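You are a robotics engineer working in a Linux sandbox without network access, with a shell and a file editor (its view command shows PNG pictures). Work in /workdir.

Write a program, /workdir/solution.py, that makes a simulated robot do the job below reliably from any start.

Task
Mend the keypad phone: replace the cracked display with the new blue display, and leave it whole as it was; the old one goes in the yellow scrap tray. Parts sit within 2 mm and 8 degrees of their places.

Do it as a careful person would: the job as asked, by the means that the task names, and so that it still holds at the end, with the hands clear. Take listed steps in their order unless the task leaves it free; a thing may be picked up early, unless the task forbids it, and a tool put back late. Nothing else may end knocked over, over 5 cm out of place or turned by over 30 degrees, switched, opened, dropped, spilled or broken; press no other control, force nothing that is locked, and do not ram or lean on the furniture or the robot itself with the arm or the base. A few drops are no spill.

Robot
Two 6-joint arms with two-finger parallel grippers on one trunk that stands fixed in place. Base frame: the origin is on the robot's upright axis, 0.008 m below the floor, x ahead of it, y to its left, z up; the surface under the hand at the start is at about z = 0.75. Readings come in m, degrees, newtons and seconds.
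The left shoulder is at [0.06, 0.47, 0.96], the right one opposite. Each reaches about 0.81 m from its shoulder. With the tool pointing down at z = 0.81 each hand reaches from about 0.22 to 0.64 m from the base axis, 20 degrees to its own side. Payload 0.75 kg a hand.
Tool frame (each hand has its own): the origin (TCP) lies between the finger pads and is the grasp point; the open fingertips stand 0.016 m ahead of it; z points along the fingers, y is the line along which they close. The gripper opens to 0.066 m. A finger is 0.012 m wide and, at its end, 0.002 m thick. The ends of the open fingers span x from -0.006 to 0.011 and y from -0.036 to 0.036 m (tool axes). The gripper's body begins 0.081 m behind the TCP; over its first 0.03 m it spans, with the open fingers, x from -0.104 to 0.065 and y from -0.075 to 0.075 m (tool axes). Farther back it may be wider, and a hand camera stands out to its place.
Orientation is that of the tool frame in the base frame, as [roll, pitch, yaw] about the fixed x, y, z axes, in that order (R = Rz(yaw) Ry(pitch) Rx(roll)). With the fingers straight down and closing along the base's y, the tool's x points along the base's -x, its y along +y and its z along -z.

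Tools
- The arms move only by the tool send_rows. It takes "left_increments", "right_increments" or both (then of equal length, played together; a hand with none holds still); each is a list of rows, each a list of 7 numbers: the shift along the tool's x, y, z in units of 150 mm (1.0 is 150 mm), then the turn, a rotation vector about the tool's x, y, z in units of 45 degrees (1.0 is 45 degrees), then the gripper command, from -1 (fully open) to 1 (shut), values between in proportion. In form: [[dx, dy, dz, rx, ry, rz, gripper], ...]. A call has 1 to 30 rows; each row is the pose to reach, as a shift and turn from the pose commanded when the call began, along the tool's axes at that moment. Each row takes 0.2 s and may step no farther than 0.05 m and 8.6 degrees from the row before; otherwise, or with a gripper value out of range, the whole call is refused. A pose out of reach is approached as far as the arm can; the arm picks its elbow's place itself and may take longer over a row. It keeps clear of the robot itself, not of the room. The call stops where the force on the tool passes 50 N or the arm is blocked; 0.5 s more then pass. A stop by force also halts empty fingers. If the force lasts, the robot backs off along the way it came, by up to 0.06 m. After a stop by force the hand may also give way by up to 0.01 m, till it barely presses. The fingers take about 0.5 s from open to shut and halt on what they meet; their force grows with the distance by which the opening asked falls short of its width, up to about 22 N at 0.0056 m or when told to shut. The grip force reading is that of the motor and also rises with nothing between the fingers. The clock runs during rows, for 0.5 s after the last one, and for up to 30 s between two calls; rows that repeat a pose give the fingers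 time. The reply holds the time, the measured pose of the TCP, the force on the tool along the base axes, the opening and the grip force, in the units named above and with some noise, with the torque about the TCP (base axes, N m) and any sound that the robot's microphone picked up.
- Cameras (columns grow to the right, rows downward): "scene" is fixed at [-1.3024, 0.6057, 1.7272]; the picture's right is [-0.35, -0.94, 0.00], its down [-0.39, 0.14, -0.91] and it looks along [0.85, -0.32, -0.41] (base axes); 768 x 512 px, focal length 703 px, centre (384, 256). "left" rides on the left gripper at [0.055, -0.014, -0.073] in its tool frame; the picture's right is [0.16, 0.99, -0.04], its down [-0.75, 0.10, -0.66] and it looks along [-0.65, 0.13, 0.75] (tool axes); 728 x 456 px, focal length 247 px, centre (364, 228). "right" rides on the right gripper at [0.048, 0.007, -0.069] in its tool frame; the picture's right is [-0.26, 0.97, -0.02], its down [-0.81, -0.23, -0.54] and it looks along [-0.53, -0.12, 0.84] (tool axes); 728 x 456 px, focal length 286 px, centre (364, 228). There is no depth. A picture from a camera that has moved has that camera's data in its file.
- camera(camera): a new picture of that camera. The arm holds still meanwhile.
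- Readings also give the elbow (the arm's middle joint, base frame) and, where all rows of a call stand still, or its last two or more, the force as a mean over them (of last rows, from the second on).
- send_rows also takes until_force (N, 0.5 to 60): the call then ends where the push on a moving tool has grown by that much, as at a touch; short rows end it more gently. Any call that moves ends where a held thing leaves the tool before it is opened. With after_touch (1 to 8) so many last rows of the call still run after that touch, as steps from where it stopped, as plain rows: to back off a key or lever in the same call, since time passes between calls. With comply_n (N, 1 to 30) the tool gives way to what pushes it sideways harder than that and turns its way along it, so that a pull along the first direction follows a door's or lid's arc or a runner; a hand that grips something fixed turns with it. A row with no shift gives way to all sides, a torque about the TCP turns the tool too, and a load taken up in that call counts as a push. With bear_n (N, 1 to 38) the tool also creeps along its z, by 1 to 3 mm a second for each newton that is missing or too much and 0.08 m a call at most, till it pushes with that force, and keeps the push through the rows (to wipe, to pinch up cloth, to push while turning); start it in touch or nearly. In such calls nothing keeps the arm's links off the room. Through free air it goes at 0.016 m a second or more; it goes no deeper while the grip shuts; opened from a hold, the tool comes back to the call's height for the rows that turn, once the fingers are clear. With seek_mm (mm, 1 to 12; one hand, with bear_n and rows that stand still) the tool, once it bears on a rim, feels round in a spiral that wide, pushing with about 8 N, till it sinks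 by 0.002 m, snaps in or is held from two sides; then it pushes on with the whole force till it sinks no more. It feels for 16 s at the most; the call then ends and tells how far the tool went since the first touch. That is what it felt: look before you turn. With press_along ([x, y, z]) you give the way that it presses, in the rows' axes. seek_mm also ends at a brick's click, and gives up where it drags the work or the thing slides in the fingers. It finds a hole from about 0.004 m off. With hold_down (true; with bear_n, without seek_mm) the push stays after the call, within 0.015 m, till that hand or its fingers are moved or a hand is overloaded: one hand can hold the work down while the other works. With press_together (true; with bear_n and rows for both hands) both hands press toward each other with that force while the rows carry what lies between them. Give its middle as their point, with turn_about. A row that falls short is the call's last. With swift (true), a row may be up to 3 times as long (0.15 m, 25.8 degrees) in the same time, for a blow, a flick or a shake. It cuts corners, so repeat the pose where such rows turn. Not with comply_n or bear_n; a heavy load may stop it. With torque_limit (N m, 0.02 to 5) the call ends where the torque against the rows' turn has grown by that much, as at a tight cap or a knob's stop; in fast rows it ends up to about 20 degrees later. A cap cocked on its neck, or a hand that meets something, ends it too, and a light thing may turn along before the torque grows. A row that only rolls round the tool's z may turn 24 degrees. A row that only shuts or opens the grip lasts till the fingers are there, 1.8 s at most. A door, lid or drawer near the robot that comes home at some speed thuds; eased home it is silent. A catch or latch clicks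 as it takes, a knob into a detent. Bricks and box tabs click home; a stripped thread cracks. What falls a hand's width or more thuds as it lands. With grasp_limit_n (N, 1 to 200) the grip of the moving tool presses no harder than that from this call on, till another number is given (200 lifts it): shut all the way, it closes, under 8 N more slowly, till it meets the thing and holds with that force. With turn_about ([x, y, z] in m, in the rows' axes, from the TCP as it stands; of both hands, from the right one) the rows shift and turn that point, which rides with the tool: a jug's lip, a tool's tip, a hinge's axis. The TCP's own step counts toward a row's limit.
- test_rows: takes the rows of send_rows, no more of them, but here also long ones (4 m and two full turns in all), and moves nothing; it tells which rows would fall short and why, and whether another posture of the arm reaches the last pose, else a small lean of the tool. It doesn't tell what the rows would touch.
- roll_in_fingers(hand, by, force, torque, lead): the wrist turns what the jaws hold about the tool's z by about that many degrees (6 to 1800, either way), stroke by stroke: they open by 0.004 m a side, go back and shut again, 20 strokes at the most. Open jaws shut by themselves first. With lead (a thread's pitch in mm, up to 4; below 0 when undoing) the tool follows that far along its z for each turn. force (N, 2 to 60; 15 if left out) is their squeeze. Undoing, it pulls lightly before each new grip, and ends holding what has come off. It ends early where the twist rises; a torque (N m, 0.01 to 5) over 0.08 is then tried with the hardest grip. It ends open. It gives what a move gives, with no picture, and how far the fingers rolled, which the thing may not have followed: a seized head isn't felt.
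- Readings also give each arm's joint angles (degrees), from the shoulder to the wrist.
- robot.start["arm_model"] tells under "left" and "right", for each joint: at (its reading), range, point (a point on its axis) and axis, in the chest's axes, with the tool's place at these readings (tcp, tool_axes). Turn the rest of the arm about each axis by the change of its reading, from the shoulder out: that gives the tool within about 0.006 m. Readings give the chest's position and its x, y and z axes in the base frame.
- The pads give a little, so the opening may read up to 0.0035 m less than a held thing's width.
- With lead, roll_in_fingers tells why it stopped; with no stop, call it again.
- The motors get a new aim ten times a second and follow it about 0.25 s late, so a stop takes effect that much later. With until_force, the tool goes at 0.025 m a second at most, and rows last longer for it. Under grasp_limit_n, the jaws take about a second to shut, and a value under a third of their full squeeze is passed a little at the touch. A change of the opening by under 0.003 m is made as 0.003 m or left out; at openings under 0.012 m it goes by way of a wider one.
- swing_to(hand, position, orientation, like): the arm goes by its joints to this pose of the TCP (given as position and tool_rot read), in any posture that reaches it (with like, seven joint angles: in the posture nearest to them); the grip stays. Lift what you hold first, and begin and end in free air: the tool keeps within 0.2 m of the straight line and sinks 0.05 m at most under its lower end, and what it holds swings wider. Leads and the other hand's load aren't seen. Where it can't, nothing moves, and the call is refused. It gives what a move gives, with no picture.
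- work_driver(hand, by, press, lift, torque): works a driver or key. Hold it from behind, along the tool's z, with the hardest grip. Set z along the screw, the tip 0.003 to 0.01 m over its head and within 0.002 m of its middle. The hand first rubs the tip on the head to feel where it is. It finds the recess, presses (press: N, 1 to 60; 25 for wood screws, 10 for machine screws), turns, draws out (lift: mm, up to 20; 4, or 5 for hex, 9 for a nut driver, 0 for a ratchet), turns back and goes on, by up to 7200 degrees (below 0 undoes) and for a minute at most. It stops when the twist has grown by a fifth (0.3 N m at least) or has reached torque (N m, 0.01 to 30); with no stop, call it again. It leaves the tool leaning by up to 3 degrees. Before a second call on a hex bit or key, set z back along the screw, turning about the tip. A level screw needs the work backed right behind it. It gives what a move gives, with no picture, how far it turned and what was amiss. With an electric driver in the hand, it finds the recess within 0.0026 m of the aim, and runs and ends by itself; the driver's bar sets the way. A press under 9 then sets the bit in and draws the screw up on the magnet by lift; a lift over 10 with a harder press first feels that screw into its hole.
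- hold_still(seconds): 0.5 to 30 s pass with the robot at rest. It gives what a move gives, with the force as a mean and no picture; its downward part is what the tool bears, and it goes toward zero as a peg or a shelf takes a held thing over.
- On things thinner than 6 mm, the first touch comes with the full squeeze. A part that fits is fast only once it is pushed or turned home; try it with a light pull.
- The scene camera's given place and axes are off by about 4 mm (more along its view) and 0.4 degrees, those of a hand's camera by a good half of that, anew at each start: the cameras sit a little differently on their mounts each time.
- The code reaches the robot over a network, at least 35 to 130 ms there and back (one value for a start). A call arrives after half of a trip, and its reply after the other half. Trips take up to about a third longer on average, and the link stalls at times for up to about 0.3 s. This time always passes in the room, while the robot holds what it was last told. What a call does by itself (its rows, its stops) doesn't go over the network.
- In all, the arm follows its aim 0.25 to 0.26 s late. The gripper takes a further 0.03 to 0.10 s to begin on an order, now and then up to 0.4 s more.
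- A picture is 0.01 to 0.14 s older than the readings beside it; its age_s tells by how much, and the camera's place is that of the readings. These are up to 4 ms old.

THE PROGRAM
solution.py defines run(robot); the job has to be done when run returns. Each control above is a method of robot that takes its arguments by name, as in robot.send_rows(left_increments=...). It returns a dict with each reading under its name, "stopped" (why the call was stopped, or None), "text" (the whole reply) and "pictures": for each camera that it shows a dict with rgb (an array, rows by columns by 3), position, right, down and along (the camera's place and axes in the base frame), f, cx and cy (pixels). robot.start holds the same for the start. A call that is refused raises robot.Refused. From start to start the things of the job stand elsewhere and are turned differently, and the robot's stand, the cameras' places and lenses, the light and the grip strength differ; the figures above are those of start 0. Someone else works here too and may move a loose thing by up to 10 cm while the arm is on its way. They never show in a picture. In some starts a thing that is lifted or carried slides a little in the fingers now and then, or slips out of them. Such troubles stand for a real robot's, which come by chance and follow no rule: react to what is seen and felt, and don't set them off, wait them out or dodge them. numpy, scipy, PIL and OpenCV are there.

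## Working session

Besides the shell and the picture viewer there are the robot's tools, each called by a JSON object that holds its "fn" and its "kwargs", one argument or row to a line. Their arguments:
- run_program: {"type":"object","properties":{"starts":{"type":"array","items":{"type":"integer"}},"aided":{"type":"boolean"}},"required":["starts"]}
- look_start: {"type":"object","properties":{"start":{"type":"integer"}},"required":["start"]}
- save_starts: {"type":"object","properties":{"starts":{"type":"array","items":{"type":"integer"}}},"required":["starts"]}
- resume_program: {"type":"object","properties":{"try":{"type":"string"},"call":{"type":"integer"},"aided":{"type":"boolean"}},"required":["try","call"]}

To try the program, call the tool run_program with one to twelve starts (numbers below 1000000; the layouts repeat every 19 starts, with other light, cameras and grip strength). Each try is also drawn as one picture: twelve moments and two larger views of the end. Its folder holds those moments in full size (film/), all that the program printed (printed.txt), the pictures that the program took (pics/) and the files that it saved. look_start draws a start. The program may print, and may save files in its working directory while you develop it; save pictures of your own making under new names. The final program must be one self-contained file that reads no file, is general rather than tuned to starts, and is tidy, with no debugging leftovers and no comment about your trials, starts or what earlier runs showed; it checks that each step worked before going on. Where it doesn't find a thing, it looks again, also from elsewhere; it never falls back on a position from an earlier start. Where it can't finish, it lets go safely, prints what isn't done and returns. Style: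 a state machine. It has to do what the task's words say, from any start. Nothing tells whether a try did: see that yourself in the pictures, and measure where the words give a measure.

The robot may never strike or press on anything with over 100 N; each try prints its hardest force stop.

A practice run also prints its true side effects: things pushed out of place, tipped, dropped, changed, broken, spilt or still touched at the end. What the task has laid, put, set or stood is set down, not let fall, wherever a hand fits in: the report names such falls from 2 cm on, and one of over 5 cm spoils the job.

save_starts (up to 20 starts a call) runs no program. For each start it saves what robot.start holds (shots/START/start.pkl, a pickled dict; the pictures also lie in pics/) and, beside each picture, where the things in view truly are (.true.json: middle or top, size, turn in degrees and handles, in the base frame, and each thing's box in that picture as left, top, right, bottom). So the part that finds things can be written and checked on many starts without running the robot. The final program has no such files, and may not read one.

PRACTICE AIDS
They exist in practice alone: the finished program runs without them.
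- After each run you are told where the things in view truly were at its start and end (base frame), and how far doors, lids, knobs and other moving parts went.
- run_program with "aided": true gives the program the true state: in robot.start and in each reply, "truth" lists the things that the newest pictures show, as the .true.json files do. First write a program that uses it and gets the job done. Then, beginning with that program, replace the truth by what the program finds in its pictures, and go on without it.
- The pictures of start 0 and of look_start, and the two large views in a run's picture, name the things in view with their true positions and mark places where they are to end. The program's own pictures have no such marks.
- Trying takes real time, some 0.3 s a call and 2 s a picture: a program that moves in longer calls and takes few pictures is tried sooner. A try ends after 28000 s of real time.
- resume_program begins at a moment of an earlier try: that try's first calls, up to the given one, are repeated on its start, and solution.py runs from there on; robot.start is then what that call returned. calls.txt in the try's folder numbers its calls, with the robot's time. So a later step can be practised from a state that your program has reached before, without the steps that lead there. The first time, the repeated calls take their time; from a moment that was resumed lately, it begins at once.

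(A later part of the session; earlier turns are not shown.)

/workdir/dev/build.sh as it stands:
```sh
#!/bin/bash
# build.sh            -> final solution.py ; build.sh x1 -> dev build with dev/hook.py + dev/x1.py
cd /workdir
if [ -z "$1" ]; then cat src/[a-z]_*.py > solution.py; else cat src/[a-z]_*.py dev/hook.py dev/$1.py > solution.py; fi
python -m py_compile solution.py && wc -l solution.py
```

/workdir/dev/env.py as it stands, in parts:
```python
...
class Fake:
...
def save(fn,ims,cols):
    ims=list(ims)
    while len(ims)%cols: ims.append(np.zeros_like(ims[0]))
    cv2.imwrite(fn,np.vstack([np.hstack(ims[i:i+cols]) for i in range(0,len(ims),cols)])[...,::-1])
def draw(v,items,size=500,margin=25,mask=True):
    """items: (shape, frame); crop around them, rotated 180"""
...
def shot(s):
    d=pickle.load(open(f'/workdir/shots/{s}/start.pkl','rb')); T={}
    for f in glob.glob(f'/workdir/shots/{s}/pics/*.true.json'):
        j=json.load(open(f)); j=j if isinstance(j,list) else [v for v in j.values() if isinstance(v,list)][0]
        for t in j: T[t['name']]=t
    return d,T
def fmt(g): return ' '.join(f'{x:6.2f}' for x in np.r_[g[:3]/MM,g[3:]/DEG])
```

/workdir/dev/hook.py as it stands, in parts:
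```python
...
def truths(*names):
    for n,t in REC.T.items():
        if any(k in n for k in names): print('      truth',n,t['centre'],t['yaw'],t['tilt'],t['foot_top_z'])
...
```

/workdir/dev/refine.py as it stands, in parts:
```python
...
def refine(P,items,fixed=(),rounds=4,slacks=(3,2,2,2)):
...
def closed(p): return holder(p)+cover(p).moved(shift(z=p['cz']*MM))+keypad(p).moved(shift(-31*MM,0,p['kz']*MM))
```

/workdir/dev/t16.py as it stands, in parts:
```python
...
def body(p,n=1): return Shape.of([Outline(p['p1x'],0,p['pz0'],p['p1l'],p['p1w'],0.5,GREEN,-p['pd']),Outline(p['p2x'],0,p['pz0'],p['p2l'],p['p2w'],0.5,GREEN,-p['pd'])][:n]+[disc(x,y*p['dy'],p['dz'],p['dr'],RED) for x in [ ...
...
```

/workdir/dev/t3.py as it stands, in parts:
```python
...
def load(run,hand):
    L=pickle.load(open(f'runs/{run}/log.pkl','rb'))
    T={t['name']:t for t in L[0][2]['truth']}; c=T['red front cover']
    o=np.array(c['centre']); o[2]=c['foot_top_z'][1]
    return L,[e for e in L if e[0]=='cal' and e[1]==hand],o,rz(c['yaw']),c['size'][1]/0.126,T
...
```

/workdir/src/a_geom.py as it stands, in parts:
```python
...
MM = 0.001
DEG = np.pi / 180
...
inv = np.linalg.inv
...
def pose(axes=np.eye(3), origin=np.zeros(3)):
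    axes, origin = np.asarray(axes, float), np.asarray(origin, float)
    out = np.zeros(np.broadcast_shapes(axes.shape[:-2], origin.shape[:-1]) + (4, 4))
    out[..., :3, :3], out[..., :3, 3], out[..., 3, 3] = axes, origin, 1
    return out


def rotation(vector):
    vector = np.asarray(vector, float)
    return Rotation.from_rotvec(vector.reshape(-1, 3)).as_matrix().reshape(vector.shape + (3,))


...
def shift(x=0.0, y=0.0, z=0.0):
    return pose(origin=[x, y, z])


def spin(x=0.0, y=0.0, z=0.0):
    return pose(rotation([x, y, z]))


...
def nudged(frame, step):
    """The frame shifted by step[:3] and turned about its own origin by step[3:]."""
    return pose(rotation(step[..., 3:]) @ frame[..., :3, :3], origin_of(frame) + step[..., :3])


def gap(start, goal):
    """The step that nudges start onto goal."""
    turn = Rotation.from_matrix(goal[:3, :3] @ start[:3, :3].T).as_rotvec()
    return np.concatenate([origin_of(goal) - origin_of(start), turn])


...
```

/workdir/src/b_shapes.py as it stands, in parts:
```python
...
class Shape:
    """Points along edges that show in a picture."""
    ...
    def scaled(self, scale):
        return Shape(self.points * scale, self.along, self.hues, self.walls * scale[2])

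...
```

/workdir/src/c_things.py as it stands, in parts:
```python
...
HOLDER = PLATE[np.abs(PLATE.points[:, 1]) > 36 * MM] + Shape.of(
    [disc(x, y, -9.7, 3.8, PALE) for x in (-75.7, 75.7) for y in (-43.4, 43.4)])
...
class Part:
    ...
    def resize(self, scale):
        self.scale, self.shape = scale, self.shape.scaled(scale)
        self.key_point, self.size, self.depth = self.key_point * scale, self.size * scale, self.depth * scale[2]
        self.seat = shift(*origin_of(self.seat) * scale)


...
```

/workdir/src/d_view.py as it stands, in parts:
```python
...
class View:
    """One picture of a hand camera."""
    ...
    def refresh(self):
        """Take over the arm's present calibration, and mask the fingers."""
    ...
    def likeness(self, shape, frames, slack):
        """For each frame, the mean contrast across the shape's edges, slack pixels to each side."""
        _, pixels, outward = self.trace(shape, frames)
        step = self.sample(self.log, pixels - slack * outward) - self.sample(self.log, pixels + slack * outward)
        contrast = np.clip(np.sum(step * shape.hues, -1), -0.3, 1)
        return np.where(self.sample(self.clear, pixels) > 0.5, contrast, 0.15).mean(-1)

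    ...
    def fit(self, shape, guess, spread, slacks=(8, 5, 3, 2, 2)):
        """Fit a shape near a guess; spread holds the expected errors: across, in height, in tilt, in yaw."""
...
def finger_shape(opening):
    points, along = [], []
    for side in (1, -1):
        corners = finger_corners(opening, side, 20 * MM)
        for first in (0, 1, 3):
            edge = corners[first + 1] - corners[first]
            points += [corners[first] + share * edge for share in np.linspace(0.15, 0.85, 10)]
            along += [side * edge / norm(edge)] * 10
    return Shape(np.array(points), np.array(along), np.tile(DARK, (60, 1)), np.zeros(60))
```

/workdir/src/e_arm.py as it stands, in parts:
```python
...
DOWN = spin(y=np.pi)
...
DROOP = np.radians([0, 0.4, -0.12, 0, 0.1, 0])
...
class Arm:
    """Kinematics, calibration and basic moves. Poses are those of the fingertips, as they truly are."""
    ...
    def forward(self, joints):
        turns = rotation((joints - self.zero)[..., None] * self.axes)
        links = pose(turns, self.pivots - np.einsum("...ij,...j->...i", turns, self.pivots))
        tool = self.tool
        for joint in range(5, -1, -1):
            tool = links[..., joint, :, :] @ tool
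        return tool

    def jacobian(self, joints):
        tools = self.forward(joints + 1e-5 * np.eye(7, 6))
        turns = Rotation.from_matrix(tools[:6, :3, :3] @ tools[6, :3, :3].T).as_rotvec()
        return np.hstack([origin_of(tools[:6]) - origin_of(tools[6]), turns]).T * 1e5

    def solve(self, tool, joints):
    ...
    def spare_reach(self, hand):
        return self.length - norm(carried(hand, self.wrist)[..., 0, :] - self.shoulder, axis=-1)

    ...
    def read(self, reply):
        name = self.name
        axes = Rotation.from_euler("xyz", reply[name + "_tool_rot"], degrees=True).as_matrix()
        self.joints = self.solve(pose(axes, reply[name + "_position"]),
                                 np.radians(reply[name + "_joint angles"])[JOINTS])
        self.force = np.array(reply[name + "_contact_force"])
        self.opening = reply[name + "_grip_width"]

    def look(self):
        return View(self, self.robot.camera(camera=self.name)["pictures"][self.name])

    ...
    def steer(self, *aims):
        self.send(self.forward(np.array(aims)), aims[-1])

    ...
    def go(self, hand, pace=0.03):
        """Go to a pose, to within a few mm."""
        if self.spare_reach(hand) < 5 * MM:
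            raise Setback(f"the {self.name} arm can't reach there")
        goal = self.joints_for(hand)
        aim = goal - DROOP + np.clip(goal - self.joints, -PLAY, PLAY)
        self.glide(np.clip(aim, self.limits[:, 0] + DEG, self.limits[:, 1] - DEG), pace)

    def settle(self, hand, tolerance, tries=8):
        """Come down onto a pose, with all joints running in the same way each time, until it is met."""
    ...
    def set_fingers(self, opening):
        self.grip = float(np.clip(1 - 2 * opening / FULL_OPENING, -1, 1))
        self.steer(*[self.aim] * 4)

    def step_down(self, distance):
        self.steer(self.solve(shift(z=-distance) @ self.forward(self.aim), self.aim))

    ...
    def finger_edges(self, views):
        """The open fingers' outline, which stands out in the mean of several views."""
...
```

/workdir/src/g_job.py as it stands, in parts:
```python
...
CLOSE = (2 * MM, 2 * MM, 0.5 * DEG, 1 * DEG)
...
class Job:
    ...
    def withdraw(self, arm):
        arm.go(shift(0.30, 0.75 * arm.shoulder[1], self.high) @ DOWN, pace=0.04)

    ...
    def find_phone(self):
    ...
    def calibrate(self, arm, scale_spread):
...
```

```bash
cd /workdir; ls runs/012_start1/pics; cat >> dev/env.py <<'E'
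class Log:
    def __init__(s,run):
        s.dir=glob.glob(f'/workdir/runs/{run}')[0]; s.d=pickle.load(open(s.dir+'/log.pkl','rb')); s.calls=s.d['calls']; s.fits=s.d['fits']; s.start=s.calls[0][2]
        s.cams=[i for i,c in enumerate(s.calls) if c[0]=='camera']
    def picture(s,i,h):
        p=dict(s.calls[i][2]['pictures'][h]); p['rgb']=cv2.imread(f'{s.dir}/pics/{i:03d}_{h}.png')[...,::-1]; return p
    def view(s,i,h=None,cal=True):
        h=h or s.calls[i][1]['camera']; a=Arm(Fake(s.start),h); a.read([c[2] for c in s.calls[:i+1] if h+'_position' in c[2]][-1])
        f=[f for f in s.fits if f['arm']==h]
        if cal and f: a.calibration=f[-1]['cal']; a.base=f[-1]['base']
        return View(a,s.picture(i,h))
    def fitview(s,f):
        v=s.view(f['call'],f['arm']); v.arm.calibration=f['cal']; v.arm.base=f['base']; v.refresh(); return v,Shape(*[np.float64(x) for x in f['shape']])
    def truth(s,i):
        T={}
        for c in s.calls[:i+1]:
            if c[2].get('pictures'):
                for t in c[2].get('truth') or []: T[t['name']]=t
        return T
E
cat > dev/t17.py <<'E'
from env import *
L=Log('012_start1'); V=[L.view(i) for i in L.cams]; a=V[0].arm
f0=View.fit
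def f(s,sh,g,*x):
    r=f0(s,sh,g,*x); print(r.matched,r.in_view,fmt(gap(s.hand,g)),fmt(gap(s.hand,r.frame)),s.likeness(sh,r.frame,2.)); save('tmp/m0.png',[draw(s,[(sh,g),(sh,r.frame)],700)],1); return r
View.fit=f
a.finger_edges(V)
E
python dev/t17.py 2>&1 | head -3
```

```text
000_left.json
000_left.png
000_right.json
000_right.png
000_scene.json
000_scene.png
004_left.json
004_left.png
006_left.json
006_left.png
009_left.json
009_left.png
[ WARN:0@0.287] global loadsave.cpp:275 findDecoder imread_('/workdir/runs/012_start1/pics/003_left.png'): can't open/read file: check file path/integrity
Traceback (most recent call last):
  File "/workdir/dev/t17.py", line 2, in <module>
```

```bash
cd /workdir; cat runs/012_start1/calls.txt | cut -c1-100; python - <<'E'
s=open('dev/env.py').read()
s=s.replace("cv2.imread(f'{s.dir}/pics/{i:03d}_{h}.png')","cv2.imread(s.file(i,h))").replace("    def picture(s","""    def file(s,i,h):
        fs=sorted([f for f in glob.glob(s.dir+'/pics/*.png') if '/000_' not in f],key=lambda f:int(f.split('/')[-1].split('_')[0]))
        return fs[s.cams.index(i)] if i else f'{s.dir}/pics/000_{h}.png'
    def picture(s""")
open('dev/env.py','w').write(s)
E
python dev/t17.py 2>&1 | head -3
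```

```text
1 4.4 s send_rows
2 6.8 s send_rows
3 6.9 s camera
4 10.2 s send_rows
5 10.3 s camera
6 13.5 s send_rows
7 13.6 s camera
0.11666666666666667 1.0  -5.66   5.59   3.56   0.00  -0.00  -0.00  -5.82   5.80   4.10  -0.01  -0.02   0.05 0.10030066490173342
Traceback (most recent call last):
  File "/workdir/dev/t17.py", line 7, in <module>
```

```bash
cd /workdir; sed -i 's/along += \[side \* edge/along += [-side * edge/' src/d_view.py; python dev/t17.py 2>&1 | head -3; dev/build.sh x1
```

```text
1.0 1.0  -0.97  -0.19   4.36   0.00  -0.00  -0.00  -1.29  -0.36   3.96  -0.02   0.15  -0.24 1.0
725 solution.py
```

{"fn": "run_program", "kwargs": {
  "starts": [1],
  "aided": true
}}

```text
start 1: the program ran to its end; ended at 111 s after 84 calls; force stops 0; side effects: kp cover is still touched; picture: runs/013_start1/film.png
truly, at the start (base frame, m): new blue display middle [0.503, -0.13, 0.761], turned -80.0 degrees; white keypad middle [0.444, 0.073, 0.766], turned -89.0 degrees; keypad phone body middle [0.475, 0.073, 0.758], turned -89.0 degrees; steel display clamp middle [0.5, 0.074, 0.766], turned -89.0 degrees; red front cover middle [0.475, 0.073, 0.767], turned -89.0 degrees; cracked display middle [0.498, 0.074, 0.764], turned -89.0 degrees; scrap top [0.494, 0.24, 0.748], turned -91.0 degrees; yellow scrap tray middle [0.494, 0.24, 0.756], turned -91.0 degrees; blue processor board middle [0.486, 0.413, 0.76], turned -148.0 degrees; spare part board middle [0.504, -0.132, 0.751], turned -88.0 degrees; yellow screen adapter middle [0.442, 0.483, 0.762], turned -148.0 degrees; green radio board middle [0.551, 0.454, 0.76], turned -148.0 degrees; fixture parts board middle [0.475, 0.504, 0.751], turned -148.0 degrees; red power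 adapter middle [0.507, 0.524, 0.762], turned -148.0 degrees; brass thumb nut middle [0.4, 0.55, 0.759], turned -148.0 degrees; brass thumb nut middle [0.465, 0.59, 0.759], turned -148.0 degrees
truly, at the end (base frame, m): new blue display middle [0.503, -0.13, 0.761], turned -80.0 degrees; gold mesh receiver middle [0.527, 0.074, 0.767], turned -89.0 degrees; white keypad middle [0.443, 0.074, 0.766], turned -89.0 degrees; keypad phone body middle [0.475, 0.074, 0.758], turned -89.0 degrees; steel display clamp middle [0.5, 0.074, 0.765], turned -89.0 degrees; red front cover middle [0.473, 0.075, 0.789], turned -90.0 degrees; cracked display middle [0.498, 0.074, 0.764], turned -89.0 degrees; scrap top [0.494, 0.24, 0.748], turned -91.0 degrees; yellow scrap tray middle [0.494, 0.24, 0.756], turned -91.0 degrees; spare part board middle [0.504, -0.132, 0.751], turned -88.0 degrees; leaflet middle [0.77, 0.066, 0.886], turned -85.0 degrees; blue processor board middle [0.486, 0.413, 0.76], turned -148.0 degrees; green radio board middle [0.551, 0.454, 0.76], turned -148.0 degrees; yellow screen adapter middle [0.442, 0.483, 0.762], turned -148.0 degrees; fixture parts board middle [0.475, 0.504, 0.751], turned -148.0 degrees
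39 -0.22  0.13  0.33] mount [-1.09  0.49  4.03] [-0.   -0.04 -0.21] res 0.221 wob [0.03 0.03 0.02 0.02 0.04 0.06] 8
scale [99.06 99.06 88.96] phone [464.72  62.63 762.94] -0.35066992053187596
      truth keypad phone body [0.475, 0.073, 0.758] -89.0 0 [0.754, 0.763]
      truth red front cover [0.475, 0.073, 0.767] -89.0 0 [0.763, 0.771]
[0.052, 0.126, 0.008]
right off [ 0.28 -0.56  0.73 -1.98 -1.17 -1.19 -0.13  0.06  0.64] mount [-0.88 -0.76  0.43] [-0.31  0.33  0.21] res 0.214 wob [0.02 0.04 0.02 0.02 0.03 0.02] 8
own [481.26  67.98 766.75]
lean 8.0
25 [0.0 0.3 0.1 | 0.0 0.1 0.1] 0.9170731707317074
4 [0.2 0.2 -0.0 | 0.0 0.1 0.1] 0.86 settle 3 [0.1 0.4 -0.4 | 0.1 0.1 -0.2] [ 0.03 -0.06 -0.13  0.26  0.18  0.03]
4 [0.2 0.1 0.1 | 0.1 0.1 0.1] 0.86 settle 4 [0.5 -0.3 1.3 | -0.1 -0.1 0.0] [ 0.   -0.16 -0.14  0.52  0.11  0.08]
  touch [-0.3 0.8 1.1 | 0.2 -0.0 -0.1] [-3.   2.5  1.4]
  touch [-0.3 0.8 1.1 | 0.2 -0.0 -0.1] [-1.   0.6  0.7]
  touch [-0.2 0.8 1.1 | 0.2 -0.0 -0.1] [-0.2  1.   0.9]
  touch [-0.0 0.6 0.8 | 0.2 -0.0 -0.1] [-0.4  0.4  1.6]
  touch [-0.2 0.6 0.5 | 0.2 -0.0 -0.1] [-1.6  1.8  2.5]
  touch [-0.2 0.6 0.5 | 0.2 -0.0 -0.1] [-2.   2.7  4. ]
  touch [-0.1 0.6 0.3 | 0.1 -0.1 -0.1] [-1.   0.6  7.3]
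  touch [-0.1 0.5 0.3 | 0.1 -0.1 -0.1] [-2.2  1.2  8.7]
touching [0.2 0.1 0.0 | 0.1 0.4 0.1] [-0.1 0.4 0.3 | 0.0 -0.5 -0.1]
at [0.5 0.2 -0.8 | 0.1 -0.1 0.1] [-0.4  0.   1.9]
shut [0.1 0.3 -1.8 | 0.1 -0.0 0.1] [-2.1  2.2  2.9] 0.051 [0.12 0.05 0.01]
      #69 heard pop stopped None
  lift [0.3 0.6 -1.7 | 0.3 -0.2 0.1] [ 0.8 -0.3 -1.5]
  lift [0.3 0.6 -1.7 | 0.3 -0.2 0.1] [-0.2 -1.2 -0.9]
  lift [0.2 0.6 -1.6 | 0.4 -0.1 0.1] [ 1.5 -1.3 -1.8]
  lift [-0.3 0.6 -1.7 | 0.4 -0.0 0.1] [ 2.4 -3.  -1.8]
  lift [-0.3 0.6 -1.7 | 0.4 -0.0 0.1] [ 3.7 -3.8 -2.7]
  lift [-0.4 0.6 -1.6 | 0.4 -0.0 0.1] [ 5.1 -5.8 -3.2]
  lift [-0.4 0.7 -1.6 | 0.4 -0.0 0.1] [ 5.5 -5.6 -4.7]
      #77 heard pop, snap stopped None
  lift [-1.5 2.3 1.5 | 0.9 0.4 -0.0] [ 0.4  0.  -2. ]
  lift [-1.5 2.2 1.5 | 0.9 0.4 -0.0] [ 2.4 -2.6 -2.7]
  lift [-1.9 2.4 1.6 | 1.0 0.5 0.0] [ 2.  -4.7 -2.3]
  lift [-2.3 2.8 1.4 | 1.0 0.6 0.1] [ 1.7 -2.3 -2.8]
  lift [-2.9 2.5 2.3 | 1.0 0.7 -0.1] [ 2.8 -3.4 -2.8]
  lift [-3.0 2.5 4.2 | 1.0 0.7 -0.1] [ 2.7 -3.8 -2.5]
      truth white keypad [0.443, 0.074, 0.766] -89.0 0 [0.761, 0.771]
      truth keypad phone body [0.475, 0.074, 0.758] -89.0 0 [0.754, 0.763]
      truth red front cover [0.473, 0.075, 0.789] -90.0 1 [0.784, 0.794]
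calls 85 pictures 21 real s 71
```

```bash
cd /workdir
cat > dev/x2.py <<'E'
def main(robot):
    J=Job(robot); J.find_phone(); J.withdraw(J.helper); a=J.main
    J.phone=J.calibrate(a,0.1)
    print(a.name,'res',round(a.residual,3),len(a.wobble),'scale',(J.scale*100),REC.T['red front cover']['size'],'z',J.phone[2,3]/MM,REC.T['red front cover']['foot_top_z'])
    for p in J.parts: p.resize(J.scale)
    S=J.closed.scaled(J.scale); c=J.cover
    lean=next(l for l in np.arange(0,30,2)*DEG if a.spare_reach(J.phone@shift(0.024,0,0.0)@spin(y=-l)@DOWN)>0.03)
    def G(z): return c.seat@shift(z=z+4.9*MM*np.sin(lean))@spin(y=-lean)@DOWN
    a.go(J.phone@G(0.04)); a.settle(J.phone@G(0.004),0.6*MM); ph=a.look().fit(S,J.phone,CLOSE).frame
    def st(t):
        v=a.look(); h=v.fit(HOLDER.scaled(J.scale),ph,(MM,MM,0.3*DEG,0.3*DEG)).frame
        print(t,fmt(gap(ph@G(-c.depth),a.hand)),a.force,*[p.name[-5:]+fmt(gap(h@p.seat,v.fit(p.shape,h@p.seat,(2*MM,2*MM,DEG,DEG)).frame)) for p in (c,J.keypad)])
    for k in range(12):
        dz=gap(ph@G(-c.depth),a.hand)[2]
        if dz<1.5*MM or a.force[2]>8: break
        a.step_down(min(dz,2*MM))
    st('at  '); a.steer(a.joints-DROOP); a.set_fingers(0); st('shut'); print(a.opening,c.size[1])
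    a.steer(a.joints-DROOP); st('neut')
    for k in range(12):
        a.step_down(-3*MM); st('lift')
        if gap(ph@G(-c.depth),a.hand)[2]>4*MM: break
    a.go(ph@G(0.02),pace=0.005); a.look(); truths('body')
E
dev/build.sh x2
```

```text
717 solution.py
```

{"fn": "run_program", "kwargs": {
  "starts": [2,3,4],
  "aided": true
}}

```text
start 2: the program ran to its end; ended at 54 s after 38 calls; force stops 0; side effects: kp cover is still touched; picture: runs/014_start2/film.png
truly, at the start (base frame, m): new blue display middle [0.382, -0.184, 0.69], turned 92.0 degrees; white keypad middle [0.357, -0.025, 0.697], turned -97.0 degrees; keypad phone body middle [0.385, -0.028, 0.689], turned -97.0 degrees; steel display clamp middle [0.409, -0.031, 0.696], turned -97.0 degrees; red front cover middle [0.385, -0.028, 0.698], turned -97.0 degrees; cracked display middle [0.406, -0.031, 0.695], turned -97.0 degrees; scrap top [0.423, 0.126, 0.679], turned -87.0 degrees; yellow scrap tray middle [0.423, 0.126, 0.686], turned -87.0 degrees; yellow screen adapter middle [0.413, 0.35, 0.691], turned -108.0 degrees; blue processor board middle [0.492, 0.325, 0.689], turned -108.0 degrees; brass thumb nut middle [0.338, 0.374, 0.689], turned -108.0 degrees; fixture parts board middle [0.423, 0.382, 0.681], turned -108.0 degrees; spare part board middle [0.386, -0.181, 0.681], turned -92.0 degrees; leaflet middle [0.632, -0.02, 0.795], turned -102.0 degrees; red power adapter middle [0.433, 0.412, 0.691], turned -108.0 degrees; green radio board middle [0.511, 0.387, 0.689], turned -108.0 degrees
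truly, at the end (base frame, m): new blue display middle [0.382, -0.184, 0.69], turned 92.0 degrees; gold mesh receiver middle [0.433, -0.034, 0.697], turned -97.0 degrees; white keypad middle [0.357, -0.025, 0.697], turned -97.0 degrees; keypad phone body middle [0.386, -0.028, 0.689], turned -97.0 degrees; steel display clamp middle [0.409, -0.031, 0.696], turned -97.0 degrees; red front cover middle [0.386, -0.033, 0.713], turned -97.0 degrees; cracked display middle [0.406, -0.031, 0.694], turned -97.0 degrees; scrap top [0.423, 0.126, 0.679], turned -87.0 degrees; spare part board middle [0.386, -0.181, 0.681], turned -92.0 degrees; yellow scrap tray middle [0.423, 0.126, 0.686], turned -87.0 degrees; leaflet middle [0.632, -0.02, 0.795], turned -102.0 degrees; brass thumb nut middle [0.338, 0.374, 0.689], turned -108.0 degrees; brass thumb nut middle [0.358, 0.436, 0.689], turned -108.0 degrees; yellow screen adapter middle [0.413, 0.35, 0.691], turned -108.0 degrees; red power adapter middle [0.433, 0.412, 0.691], turned -108.0 degrees; fixture parts board middle [0.423, 0.382, 0.681], turned -108.0 degrees
right res 0.194 8 scale [90.37 90.37 87.01] [0.047, 0.115, 0.008] z 694.5990540249296 [0.693, 0.702]
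at   [-1.4 -1.6 1.5 | -0.3 0.2 0.2] [-2.1 -1.7  2.1] cover[-0.3 0.2 0.2 | 0.1 0.4 0.1] eypad[0.1 0.2 0.3 | 0.0 -0.1 -0.0]
      #31 heard pop stopped None
shut [1.0 -0.6 3.8 | -0.5 -0.4 0.4] [1.8 1.9 2.7] cover[-0.3 -0.4 0.5 | 0.9 0.2 -0.0] eypad[-0.1 -0.5 0.2 | -0.0 -0.1 -0.2]
0.0469 0.04698991536487551
neut [1.0 -0.6 5.0 | -0.8 -0.7 0.7] [-3.6 -4.   0.9] cover[-0.3 -0.4 1.7 | 0.7 -0.4 0.3] eypad[0.1 -0.6 0.3 | 0.1 -0.0 -0.1]
lift [0.7 -0.7 5.6 | -1.0 -0.5 0.7] [-3.3 -3.4 -0.3] cover[-0.2 -0.5 2.6 | 1.0 -0.0 0.3] eypad[0.1 -0.5 0.3 | -0.0 0.1 -0.1]
      truth keypad phone body [0.386, -0.028, 0.689] -97.0 0 [0.685, 0.693]
calls 39 pictures 14 real s 40

start 3: the program ran to its end; ended at 56 s after 45 calls; force stops 0; side effects: kp cover is still touched; picture: runs/014_start3/film.png
truly, at the start (base frame, m): new blue display middle [0.397, -0.268, 0.699], turned -62.0 degrees; white keypad middle [0.409, -0.084, 0.705], turned -96.0 degrees; keypad phone body middle [0.437, -0.087, 0.698], turned -96.0 degrees; red front cover middle [0.437, -0.087, 0.705], turned -96.0 degrees; cracked display middle [0.457, -0.09, 0.703], turned -96.0 degrees; scrap top [0.494, 0.075, 0.689], turned -98.0 degrees; spare part board middle [0.397, -0.265, 0.691], turned -85.0 degrees; yellow scrap tray middle [0.494, 0.075, 0.695], turned -98.0 degrees; brass thumb nut middle [0.379, 0.289, 0.698], turned -103.0 degrees; yellow screen adapter middle [0.446, 0.274, 0.7], turned -103.0 degrees; leaflet middle [0.687, -0.082, 0.802], turned -99.0 degrees; blue processor board middle [0.518, 0.258, 0.698], turned -103.0 degrees; fixture parts board middle [0.454, 0.308, 0.691], turned -103.0 degrees; brass thumb nut middle [0.393, 0.355, 0.698], turned -103.0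 degrees; red power adapter middle [0.461, 0.34, 0.7], turned -103.0 degrees; green radio board middle [0.532, 0.324, 0.698], turned -103.0 degrees
truly, at the end (base frame, m): new blue display middle [0.397, -0.268, 0.699], turned -62.0 degrees; gold mesh receiver middle [0.484, -0.092, 0.705], turned -96.0 degrees; white keypad middle [0.408, -0.085, 0.705], turned -96.0 degrees; keypad phone body middle [0.437, -0.087, 0.698], turned -96.0 degrees; steel display clamp middle [0.46, -0.09, 0.704], turned -96.0 degrees; red front cover middle [0.438, -0.091, 0.727], turned -96.0 degrees; cracked display middle [0.457, -0.09, 0.703], turned -96.0 degrees; scrap top [0.494, 0.075, 0.689], turned -98.0 degrees; yellow scrap tray middle [0.494, 0.075, 0.695], turned -98.0 degrees; spare part board middle [0.397, -0.265, 0.691], turned -85.0 degrees; leaflet middle [0.687, -0.082, 0.802], turned -99.0 degrees; brass thumb nut middle [0.393, 0.355, 0.698], turned -103.0 degrees; brass thumb nut middle [0.379, 0.289, 0.698], turned -103.0 degrees; red power adapter middle [0.461, 0.34, 0.7], turned -103.0 degrees; yellow screen adapter middle [0.446, 0.274, 0.7], turned -103.0 degrees; fixture parts board middle [0.454, 0.308, 0.691], turned -103.0 degrees
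right res 0.187 8 scale [89.67 89.67 79.74] [0.047, 0.114, 0.008] z 701.1604814477298 [0.702, 0.709]
at   [-1.7 -2.7 -0.6 | -0.3 0.2 0.1] [-3.1 -1.7  0.6] cover[-0.1 0.1 0.1 | -0.1 0.5 -0.1] eypad[0.0 0.2 0.6 | -0.1 -0.2 -0.0]
      #32 heard pop stopped None
shut [-0.7 -1.2 0.9 | -0.4 -0.1 0.4] [-0.4  0.3 -0.7] cover[-0.9 -0.8 0.5 | 0.5 0.3 -0.0] eypad[-0.7 -0.4 0.6 | 0.2 -0.3 0.1]
0.0462 0.04662676300716308
neut [-0.4 -0.5 2.0 | -0.7 -0.3 0.5] [-2.5 -1.   1.8] cover[-1.4 -0.2 1.7 | 0.5 -0.5 0.3] eypad[-0.6 -0.3 0.6 | -0.2 -0.2 0.2]
lift [-0.6 -0.6 2.0 | -0.7 -0.3 0.5] [-0.7  0.9 -0.2] cover[-1.4 -0.4 1.6 | 0.5 -0.3 0.3] eypad[-0.8 -0.3 0.5 | -0.1 -0.3 0.2]
lift [-0.8 -0.8 2.0 | -0.8 -0.2 0.5] [ 2.1  4.  -0.7] cover[-1.3 -0.5 1.6 | 0.7 -0.1 0.2] eypad[-0.6 -0.3 0.6 | -0.1 -0.1 0.1]
lift [-1.0 -0.8 2.9 | -0.9 -0.1 0.5] [ 4.9  4.  -3.2] cover[-1.0 -0.5 2.3 | 0.2 0.3 0.3] eypad[-0.8 -0.3 0.6 | -0.1 -0.2 0.2]
lift [-1.7 -2.1 4.2 | -1.1 0.0 0.5] [ 2.6  5.1 -1.8] cover[-1.8 -1.6 3.8 | -0.0 0.5 0.3] eypad[-0.7 -0.3 0.7 | 0.0 0.1 0.3]
      truth keypad phone body [0.437, -0.087, 0.698] -96.0 0 [0.694, 0.702]
calls 46 pictures 17 real s 42

start 4: the program ran to its end; ended at 63 s after 49 calls; force stops 0; side effects: kp cover is still touched; picture: runs/014_start4/film.png
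truly, at the start (base frame, m): new blue display middle [0.508, 0.267, 0.766], turned -78.0 degrees; white keypad middle [0.441, 0.093, 0.773], turned -87.0 degrees; keypad phone body middle [0.471, 0.094, 0.765], turned -87.0 degrees; steel display clamp middle [0.495, 0.095, 0.773], turned -87.0 degrees; red front cover middle [0.471, 0.094, 0.774], turned -87.0 degrees; cracked display middle [0.493, 0.095, 0.771], turned -87.0 degrees; scrap top [0.439, -0.102, 0.755], turned -63.0 degrees; spare part board middle [0.51, 0.268, 0.757], turned -60.0 degrees; yellow scrap tray middle [0.439, -0.102, 0.762], turned -63.0 degrees; yellow screen adapter middle [0.454, 0.479, 0.768], turned -88.0 degrees; brass thumb nut middle [0.374, 0.477, 0.766], turned -88.0 degrees; blue processor board middle [0.538, 0.482, 0.766], turned -88.0 degrees; fixture parts board middle [0.453, 0.516, 0.757], turned -88.0 degrees; red power adapter middle [0.452, 0.551, 0.768], turned -88.0 degrees; brass thumb nut middle [0.371, 0.548, 0.766], turned -88.0 degrees; green radio board middle [0.536, 0.554, 0.766], turned -88.0 degrees
truly, at the end (base frame, m): new blue display middle [0.508, 0.267, 0.766], turned -78.0 degrees; gold mesh receiver middle [0.521, 0.097, 0.774], turned -87.0 degrees; white keypad middle [0.44, 0.093, 0.773], turned -87.0 degrees; keypad phone body middle [0.47, 0.094, 0.765], turned -87.0 degrees; steel display clamp middle [0.495, 0.095, 0.773], turned -87.0 degrees; red front cover middle [0.47, 0.096, 0.796], turned -88.0 degrees; cracked display middle [0.492, 0.095, 0.771], turned -87.0 degrees; scrap top [0.439, -0.102, 0.755], turned -63.0 degrees; spare part board middle [0.51, 0.268, 0.757], turned -60.0 degrees; yellow scrap tray middle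 [0.439, -0.102, 0.762], turned -63.0 degrees; leaflet middle [0.7, 0.171, 0.877], turned -85.0 degrees; yellow screen adapter middle [0.454, 0.479, 0.768], turned -88.0 degrees; blue processor board middle [0.538, 0.482, 0.766], turned -88.0 degrees; brass thumb nut middle [0.374, 0.477, 0.766], turned -88.0 degrees; fixture parts board middle [0.453, 0.516, 0.757], turned -88.0 degrees
left res 0.173 8 scale [94.82 94.82 91.37] [0.05, 0.121, 0.009] z 771.7318153261343 [0.77, 0.779]
at   [-0.2 -0.4 1.0 | -0.1 0.0 -0.1] [ 0.5 -0.2  1.8] cover[-0.4 -0.2 0.2 | 0.1 0.4 0.1] eypad[-0.2 -0.2 1.0 | 1.4 -1.2 -0.5]
      #36 heard pop stopped None
shut [-0.5 -0.6 0.9 | 0.2 -0.2 -0.2] [ 1.3 -1.3  0.5] cover[-1.2 -0.7 0.1 | 0.2 0.3 -0.2] eypad[-0.9 -0.4 0.8 | 0.9 -1.0 -0.8]
0.0491 0.049305557466936066
neut [0.2 0.0 0.9 | 0.4 -0.4 -0.2] [-2.2  1.1  1.5] cover[-1.2 -0.1 0.5 | 0.3 -0.0 -0.1] eypad[-0.9 -0.2 0.5 | -0.1 -0.3 -0.4]
lift [-0.6 0.7 1.1 | 0.7 -0.2 -0.0] [-1.6  0.6 -0.3] cover[-1.6 0.5 0.3 | 0.7 0.5 0.3] eypad[-0.9 0.3 0.9 | -0.7 -0.3 -0.4]
lift [-0.1 0.0 3.2 | 0.6 -0.3 -0.0] [ 0.7 -1.8 -0.6] cover[-1.2 0.2 2.5 | 0.3 0.1 0.2] eypad[-0.8 0.0 0.6 | -0.3 -0.1 -0.2]
lift [-0.2 0.0 3.6 | 0.6 -0.3 -0.0] [ 1.9 -2.3 -3.2] cover[-1.3 0.2 3.2 | 0.3 0.4 0.1] eypad[-0.8 0.1 0.6 | -0.3 -0.2 -0.2]
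lift [-1.2 1.2 4.2 | 1.0 -0.0 -0.1] [ 1.5 -2.  -2.6] cover[-2.4 1.2 3.4 | 0.7 0.4 0.6] eypad[-0.8 0.1 0.4 | -0.1 -0.6 -0.2]
      truth keypad phone body [0.47, 0.094, 0.765] -87.0 0 [0.761, 0.77]
calls 50 pictures 17 real s 44
```

```bash
cd /workdir
cat >> dev/env.py <<'E'
def joints_log(L,h):
    a=Arm(Fake(L.start),h); T=a.forward(a.joints); aim=a.joints; out=[]
    for i,(n,kw,rep) in enumerate(L.calls):
        if n!='send_rows' or h+'_increments' not in kw: continue
        r=np.array(kw[h+'_increments'][-1]); T=T@pose(rotation(r[3:6]*45*DEG),r[:3]*0.15); q0=a.joints; a.read(rep); aim=a.solve(T,a.joints)
        out.append((i,a.joints/DEG,(a.joints-q0)/DEG,(aim-a.joints)/DEG,a.force,len(kw[h+'_increments'])))
    return out
E
cat > dev/t18.py <<'E'
from env import *
np.set_printoptions(formatter={'float':lambda x:f'{x:6.2f}'})
for run,h in [('013_start1','left'),('013_start1','right'),('014_start2','right'),('014_start3','right'),('014_start4','left')]:
    O=joints_log(Log(run),h); d=np.array([o[2] for o in O]); l=np.array([o[3] for o in O])
    print(run,h)
    for sg in(1,-1): print('  ',sg,' '.join(f'{l[sg*d[:,j]>2,j].mean():6.2f}+-{l[sg*d[:,j]>2,j].std():.2f}' for j in range(6)))
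for o in joints_log(Log('014_start3'),'right')[8:]: print(o[0],o[2],o[3],o[4],o[5])
E
python dev/t18.py; grep -n -B2 -A2 pop runs/006_start0/printed.txt | cut -c1-200
```

```text
013_start1 left
   1   0.08+-0.11   0.21+-0.24   0.41+-0.11   0.45+-0.05  -0.12+-0.11  -0.02+-0.25
   -1  -0.08+-0.16  -1.07+-0.43  -0.21+-0.46   0.32+-0.14  -0.03+-0.30  -0.23+-0.07
013_start1 right
   1   0.02+-0.11  -0.05+-0.04   0.27+-0.25   0.17+-0.20  -0.27+-0.55   0.35+-0.30
   -1  -0.09+-0.10  -0.83+-0.59   0.67+-0.31  -0.39+-0.07  -0.50+-0.35  -0.25+-0.35
014_start2 right
   1   0.00+-0.13   0.08+-0.34   0.49+-0.26   0.94+-0.03  -0.06+-0.29  -0.08+-0.13
   -1  -0.00+-0.08  -1.52+-0.02  -0.09+-0.55   0.61+-0.09  -0.26+-0.31  -0.44+-0.30
014_start3 right
   1   0.06+-0.08   0.07+-0.10   0.74+-0.16   0.67+-0.13  -0.22+-0.04  -0.03+-0.07
   -1   0.01+-0.06  -1.56+-0.16  -0.02+-0.12   0.70+-0.06  -0.40+-0.17  -0.29+-0.22
014_start4 left
   1   0.07+-0.11   0.11+-0.32   0.72+-0.29   0.64+-0.13   0.02+-0.35   0.03+-0.20
   -1  -0.11+-0.17  -1.35+-0.16  -0.26+-0.55   0.45+-0.16  -0.30+-0.16  -0.45+-0.05
18 [ -0.15   5.05  -7.96   0.38   2.96  80.69] [ -0.03   0.17  -0.04   0.58  -0.16  -0.05] [ -3.70  -4.90   0.70] 13
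19 [  0.52   1.47  -0.53   0.47  -2.57   0.71] [  0.14   0.23  -0.15   0.71  -0.32   0.03] [ -2.50  -2.80   1.80] 2
20 [ -0.66   2.67   0.19  -0.76  -1.15  -1.10] [ -0.00   0.05   0.86   0.47  -0.68  -0.37] [ -1.10  -1.30   0.80] 11
21 [  0.13  -0.32   0.17   0.49  -0.41  -0.13] [ -0.02   0.13   0.86   0.39  -0.43  -0.25] [  1.00   1.20   1.40] 11
22 [  0.10   0.04  -0.01  -0.24   0.07   0.22] [ -0.09   0.07   0.90   0.69  -0.46  -0.44] [  0.60   0.60   0.30] 11
23 [ -0.20  -0.06   0.38   0.40   0.05  -0.21] [  0.10   0.09   0.55   0.44  -0.49  -0.27] [ -2.40  -2.20   1.40] 11
24 [  0.21  -0.23   0.09  -0.19  -0.48   0.11] [ -0.06   0.30   0.37   0.64  -0.01  -0.35] [ -0.10   0.20   1.00] 11
26 [ -0.11   0.24  -0.02   0.05   0.05  -0.13] [  0.05   0.30   0.33   0.59  -0.24  -0.21] [ -1.60  -0.20   1.10] 1
27 [ -0.07   0.36  -0.10   0.12  -0.06  -0.13] [  0.13   0.19   0.37   0.47  -0.37  -0.08] [ -0.80  -0.60   1.90] 1
28 [  0.04   0.15   0.01  -0.10  -0.23   0.09] [  0.09   0.28   0.29   0.57  -0.32  -0.17] [ -1.80  -1.90   1.60] 1
29 [ -0.02   0.33  -0.00   0.04  -0.05  -0.04] [  0.11   0.19   0.23   0.52  -0.45  -0.13] [ -3.10  -1.70   0.60] 1
31 [  0.01   0.09  -0.41  -0.53   0.60   0.08] [ -0.01  -0.49   0.53   0.53  -0.70  -0.08] [ -2.30  -3.20   0.40] 1
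32 [  0.15  -0.01  -0.09   0.19  -0.28  -0.05] [ -0.15  -0.48   0.62   0.35  -0.42  -0.03] [ -0.40   0.30  -0.70] 4
34 [  0.17   0.01  -0.25  -0.42   0.23   0.29] [ -0.17  -0.41   0.37   0.42  -0.33  -0.29] [ -2.50  -1.00   1.80] 1
36 [  0.01  -0.04   0.09  -0.00  -0.05   0.01] [ -0.18  -0.73   0.37   0.43  -0.01  -0.31] [ -0.70   0.90  -0.20] 1
38 [  0.00   0.05  -0.12   0.03   0.20  -0.02] [ -0.18  -1.14   0.56   0.40   0.07  -0.30] [  2.10   4.00  -0.70] 1
40 [  0.00  -0.03  -0.15   0.03   0.31  -0.02] [ -0.18  -1.46   0.78   0.38   0.04  -0.29] [  4.90   4.00  -3.20] 1
42 [ -0.00  -0.23   0.20  -0.11   0.34   0.05] [ -0.17  -1.58   0.64   0.50  -0.01  -0.35] [  2.60   5.10  -1.80] 1
44 [ -0.46  -1.93   0.09   0.61   1.83  -0.43] [ -0.03  -1.85   1.09   0.48  -0.54  -0.00] [  3.80   5.20  -2.40] 5
7-[ 0.3798 -0.0591  0.7731] [2.1 4.3 0.1] 0.0513 []
8-[ 0.3796 -0.0591  0.7732] [ 3.7  5.4 -4.8] 0.0513 []
9:[ 0.3792 -0.0597  0.775 ] [ 4.3  3.9 -1.4] 0.0513 [('heard', 'pop')]
10-[ 0.3791 -0.0597  0.7755] [ 5.5  5.8 -2.7] 0.0513 []
11-[ 0.377  -0.0613  0.7765] [ 4.   5.2 -3. ] 0.0513 []
12-[ 0.377  -0.0613  0.7766] [ 4.4  6.9 -5.8] 0.0513 []
13:[ 0.3746 -0.062   0.7806] [ 2.8  3.4 -2.1] 0.0513 [('heard', 'pop')]
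14-    red front cover [0.38, -0.065, 0.817] [0.052, 0.126, 0.01] -88.0 2 [0.81, 0.824]
15-  hover err [4.3 1.6 0.9]
```

```bash
cd /workdir; cat > dev/t19.py <<'E'
from env import *
from scipy.optimize import least_squares
np.set_printoptions(formatter={'float':lambda x:f'{x:6.2f}'})
for run,h in [('013_start1','left'),('014_start2','right'),('014_start3','right'),('014_start4','left')]:
    L=Log(run); a=Arm(Fake(L.start),h); T0=a.forward(a.joints); q00=a.joints; S=np.eye(4); D=[]
    for n,kw,rep in L.calls:
        if n!='send_rows' or h+'_increments' not in kw: continue
        R=[S@pose(rotation(np.array(r[3:6])*45*DEG),np.array(r[:3])*0.15) for r in kw[h+'_increments']]; q0=a.joints; a.read(rep)
        S=R[-1]; d=a.joints-q0
        if len(R)>=4: d=(a.solve(T0@R[-1],a.joints)-a.solve(T0@R[-4],a.joints))*(3 if len(R)==11 else 1)
        D.append((S,a.joints,d,inv(a.jacobian(a.joints)),len(R)))
    def leads(x): return np.array([Ji@gap(a.forward(q),nudged(T0,x[:6]*([MM]*3+[DEG]*3))@S) for S,q,d,Ji,n in D])/DEG
    d=np.array([e[2] for e in D])/DEG; ok=np.abs(d)>[0.6,2,1,0.8,1,1]
    def f(x): return ((leads(x)-x[6:12]-x[12:18]*np.sign(d))*ok).ravel()
    x=least_squares(f,np.zeros(18)).x
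    print(run,'delta',x[:6],'toDOWN',gap(T0,DOWN)[3:]/DEG,'lead0',inv(a.jacobian(q00))@(x[:6]*([MM]*3+[DEG]*3))/DEG); print('   mid',x[6:12],'play',x[12:18],'rms',np.sqrt((f(x).reshape(-1,6)**2).sum(0)/ok.sum(0)))
for s in range(0,19,2):
    d,_=shot(s); print(s,d['left_tool_rot'],d['right_tool_rot'],d['left_position'],d['right_position'])
E
python dev/t19.py
```

```text
013_start1 delta [  2.63   6.99   3.40  -0.03  -0.77   1.07] toDOWN [ -0.40  -0.80   0.10] lead0 [ -0.87  -0.66   0.29  -0.29  -0.33   0.22]
   mid [ -1.00  -0.82   0.17  -0.27  -0.33   0.18] play [  0.13   0.71   0.27   0.07   0.03   0.11] rms [  0.11   0.23   0.29   0.14   0.22   0.14]
014_start2 delta [ 41.52 -77.35  -4.13  -0.70  -0.13 -12.67] toDOWN [  0.50  -0.90  -0.20] lead0 [-11.38   1.08  -0.77  -0.66  -0.12   1.39]
   mid [-12.79   0.65  -0.97   0.14   0.04  -0.02] play [ -0.09   0.85   0.35   0.11   0.11   0.05] rms [  0.07   0.19   0.28   0.15   0.26   0.13]
014_start3 delta [  2.12  -5.32   0.00   0.11  -0.07  -1.04] toDOWN [  0.20  -0.90  -0.20] lead0 [ -0.79  -0.10   0.14   0.08  -0.16   0.23]
   mid [ -0.79  -0.65   0.05   0.64  -0.24   0.04] play [  0.03   0.86   0.43   0.05   0.14   0.15] rms [  0.07   0.12   0.17   0.12   0.17   0.12]
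014_start4 delta [ 20.88  48.84  11.57   0.03  -1.13   7.49] toDOWN [ -0.40  -0.90   0.00] lead0 [ -7.30  -0.36  -1.74  -0.42   1.05   0.21]
   mid [ -7.75  -1.42  -0.82  -0.37   0.73  -0.15] play [  0.12   0.80   0.61   0.09   0.19   0.04] rms [  0.09   0.21   0.31   0.16   0.21   0.22]
0 [179.2, -0.5, 179.8] [-179.3, -0.7, -179.8] [0.2744, 0.0894, 1.0716] [0.358, -0.2142, 1.0507]
2 [179.4, -0.6, 179.8] [-179.5, -0.9, -179.8] [0.3847, 0.1591, 0.9235] [0.4484, -0.2855, 0.9954]
4 [179.6, -0.9, -180.0] [-179.2, -0.5, -179.7] [0.4397, 0.3286, 1.0277] [0.3452, -0.071, 1.0314]
6 [179.6, -0.6, 179.9] [-179.3, -0.7, -179.9] [0.3962, 0.2833, 0.9157] [0.4074, -0.08, 0.8908]
8 [179.2, -0.5, 179.7] [-179.5, -0.7, -179.8] [0.2846, 0.045, 1.0492] [0.4201, -0.2771, 0.9989]
10 [179.3, -0.6, 179.9] [-179.2, -0.5, -179.8] [0.3734, 0.1869, 1.0234] [0.3452, -0.068, 0.981]
12 [179.5, -0.7, 179.9] [-179.2, -0.7, -179.7] [0.4126, 0.2325, 0.9588] [0.4049, -0.0925, 0.9066]
14 [179.0, -0.6, 179.7] [-179.7, -0.8, 180.0] [0.3517, 0.0036, 0.977] [0.435, -0.3703, 0.994]
16 [179.8, -0.7, 179.9] [-179.2, -0.8, -179.8] [0.3942, 0.3135, 0.9198] [0.3971, -0.1218, 0.9242]
18 [179.2, -0.4, 179.7] [-179.6, -0.8, -179.8] [0.2815, 0.0644, 1.0451] [0.4159, -0.2807, 1.0442]
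```

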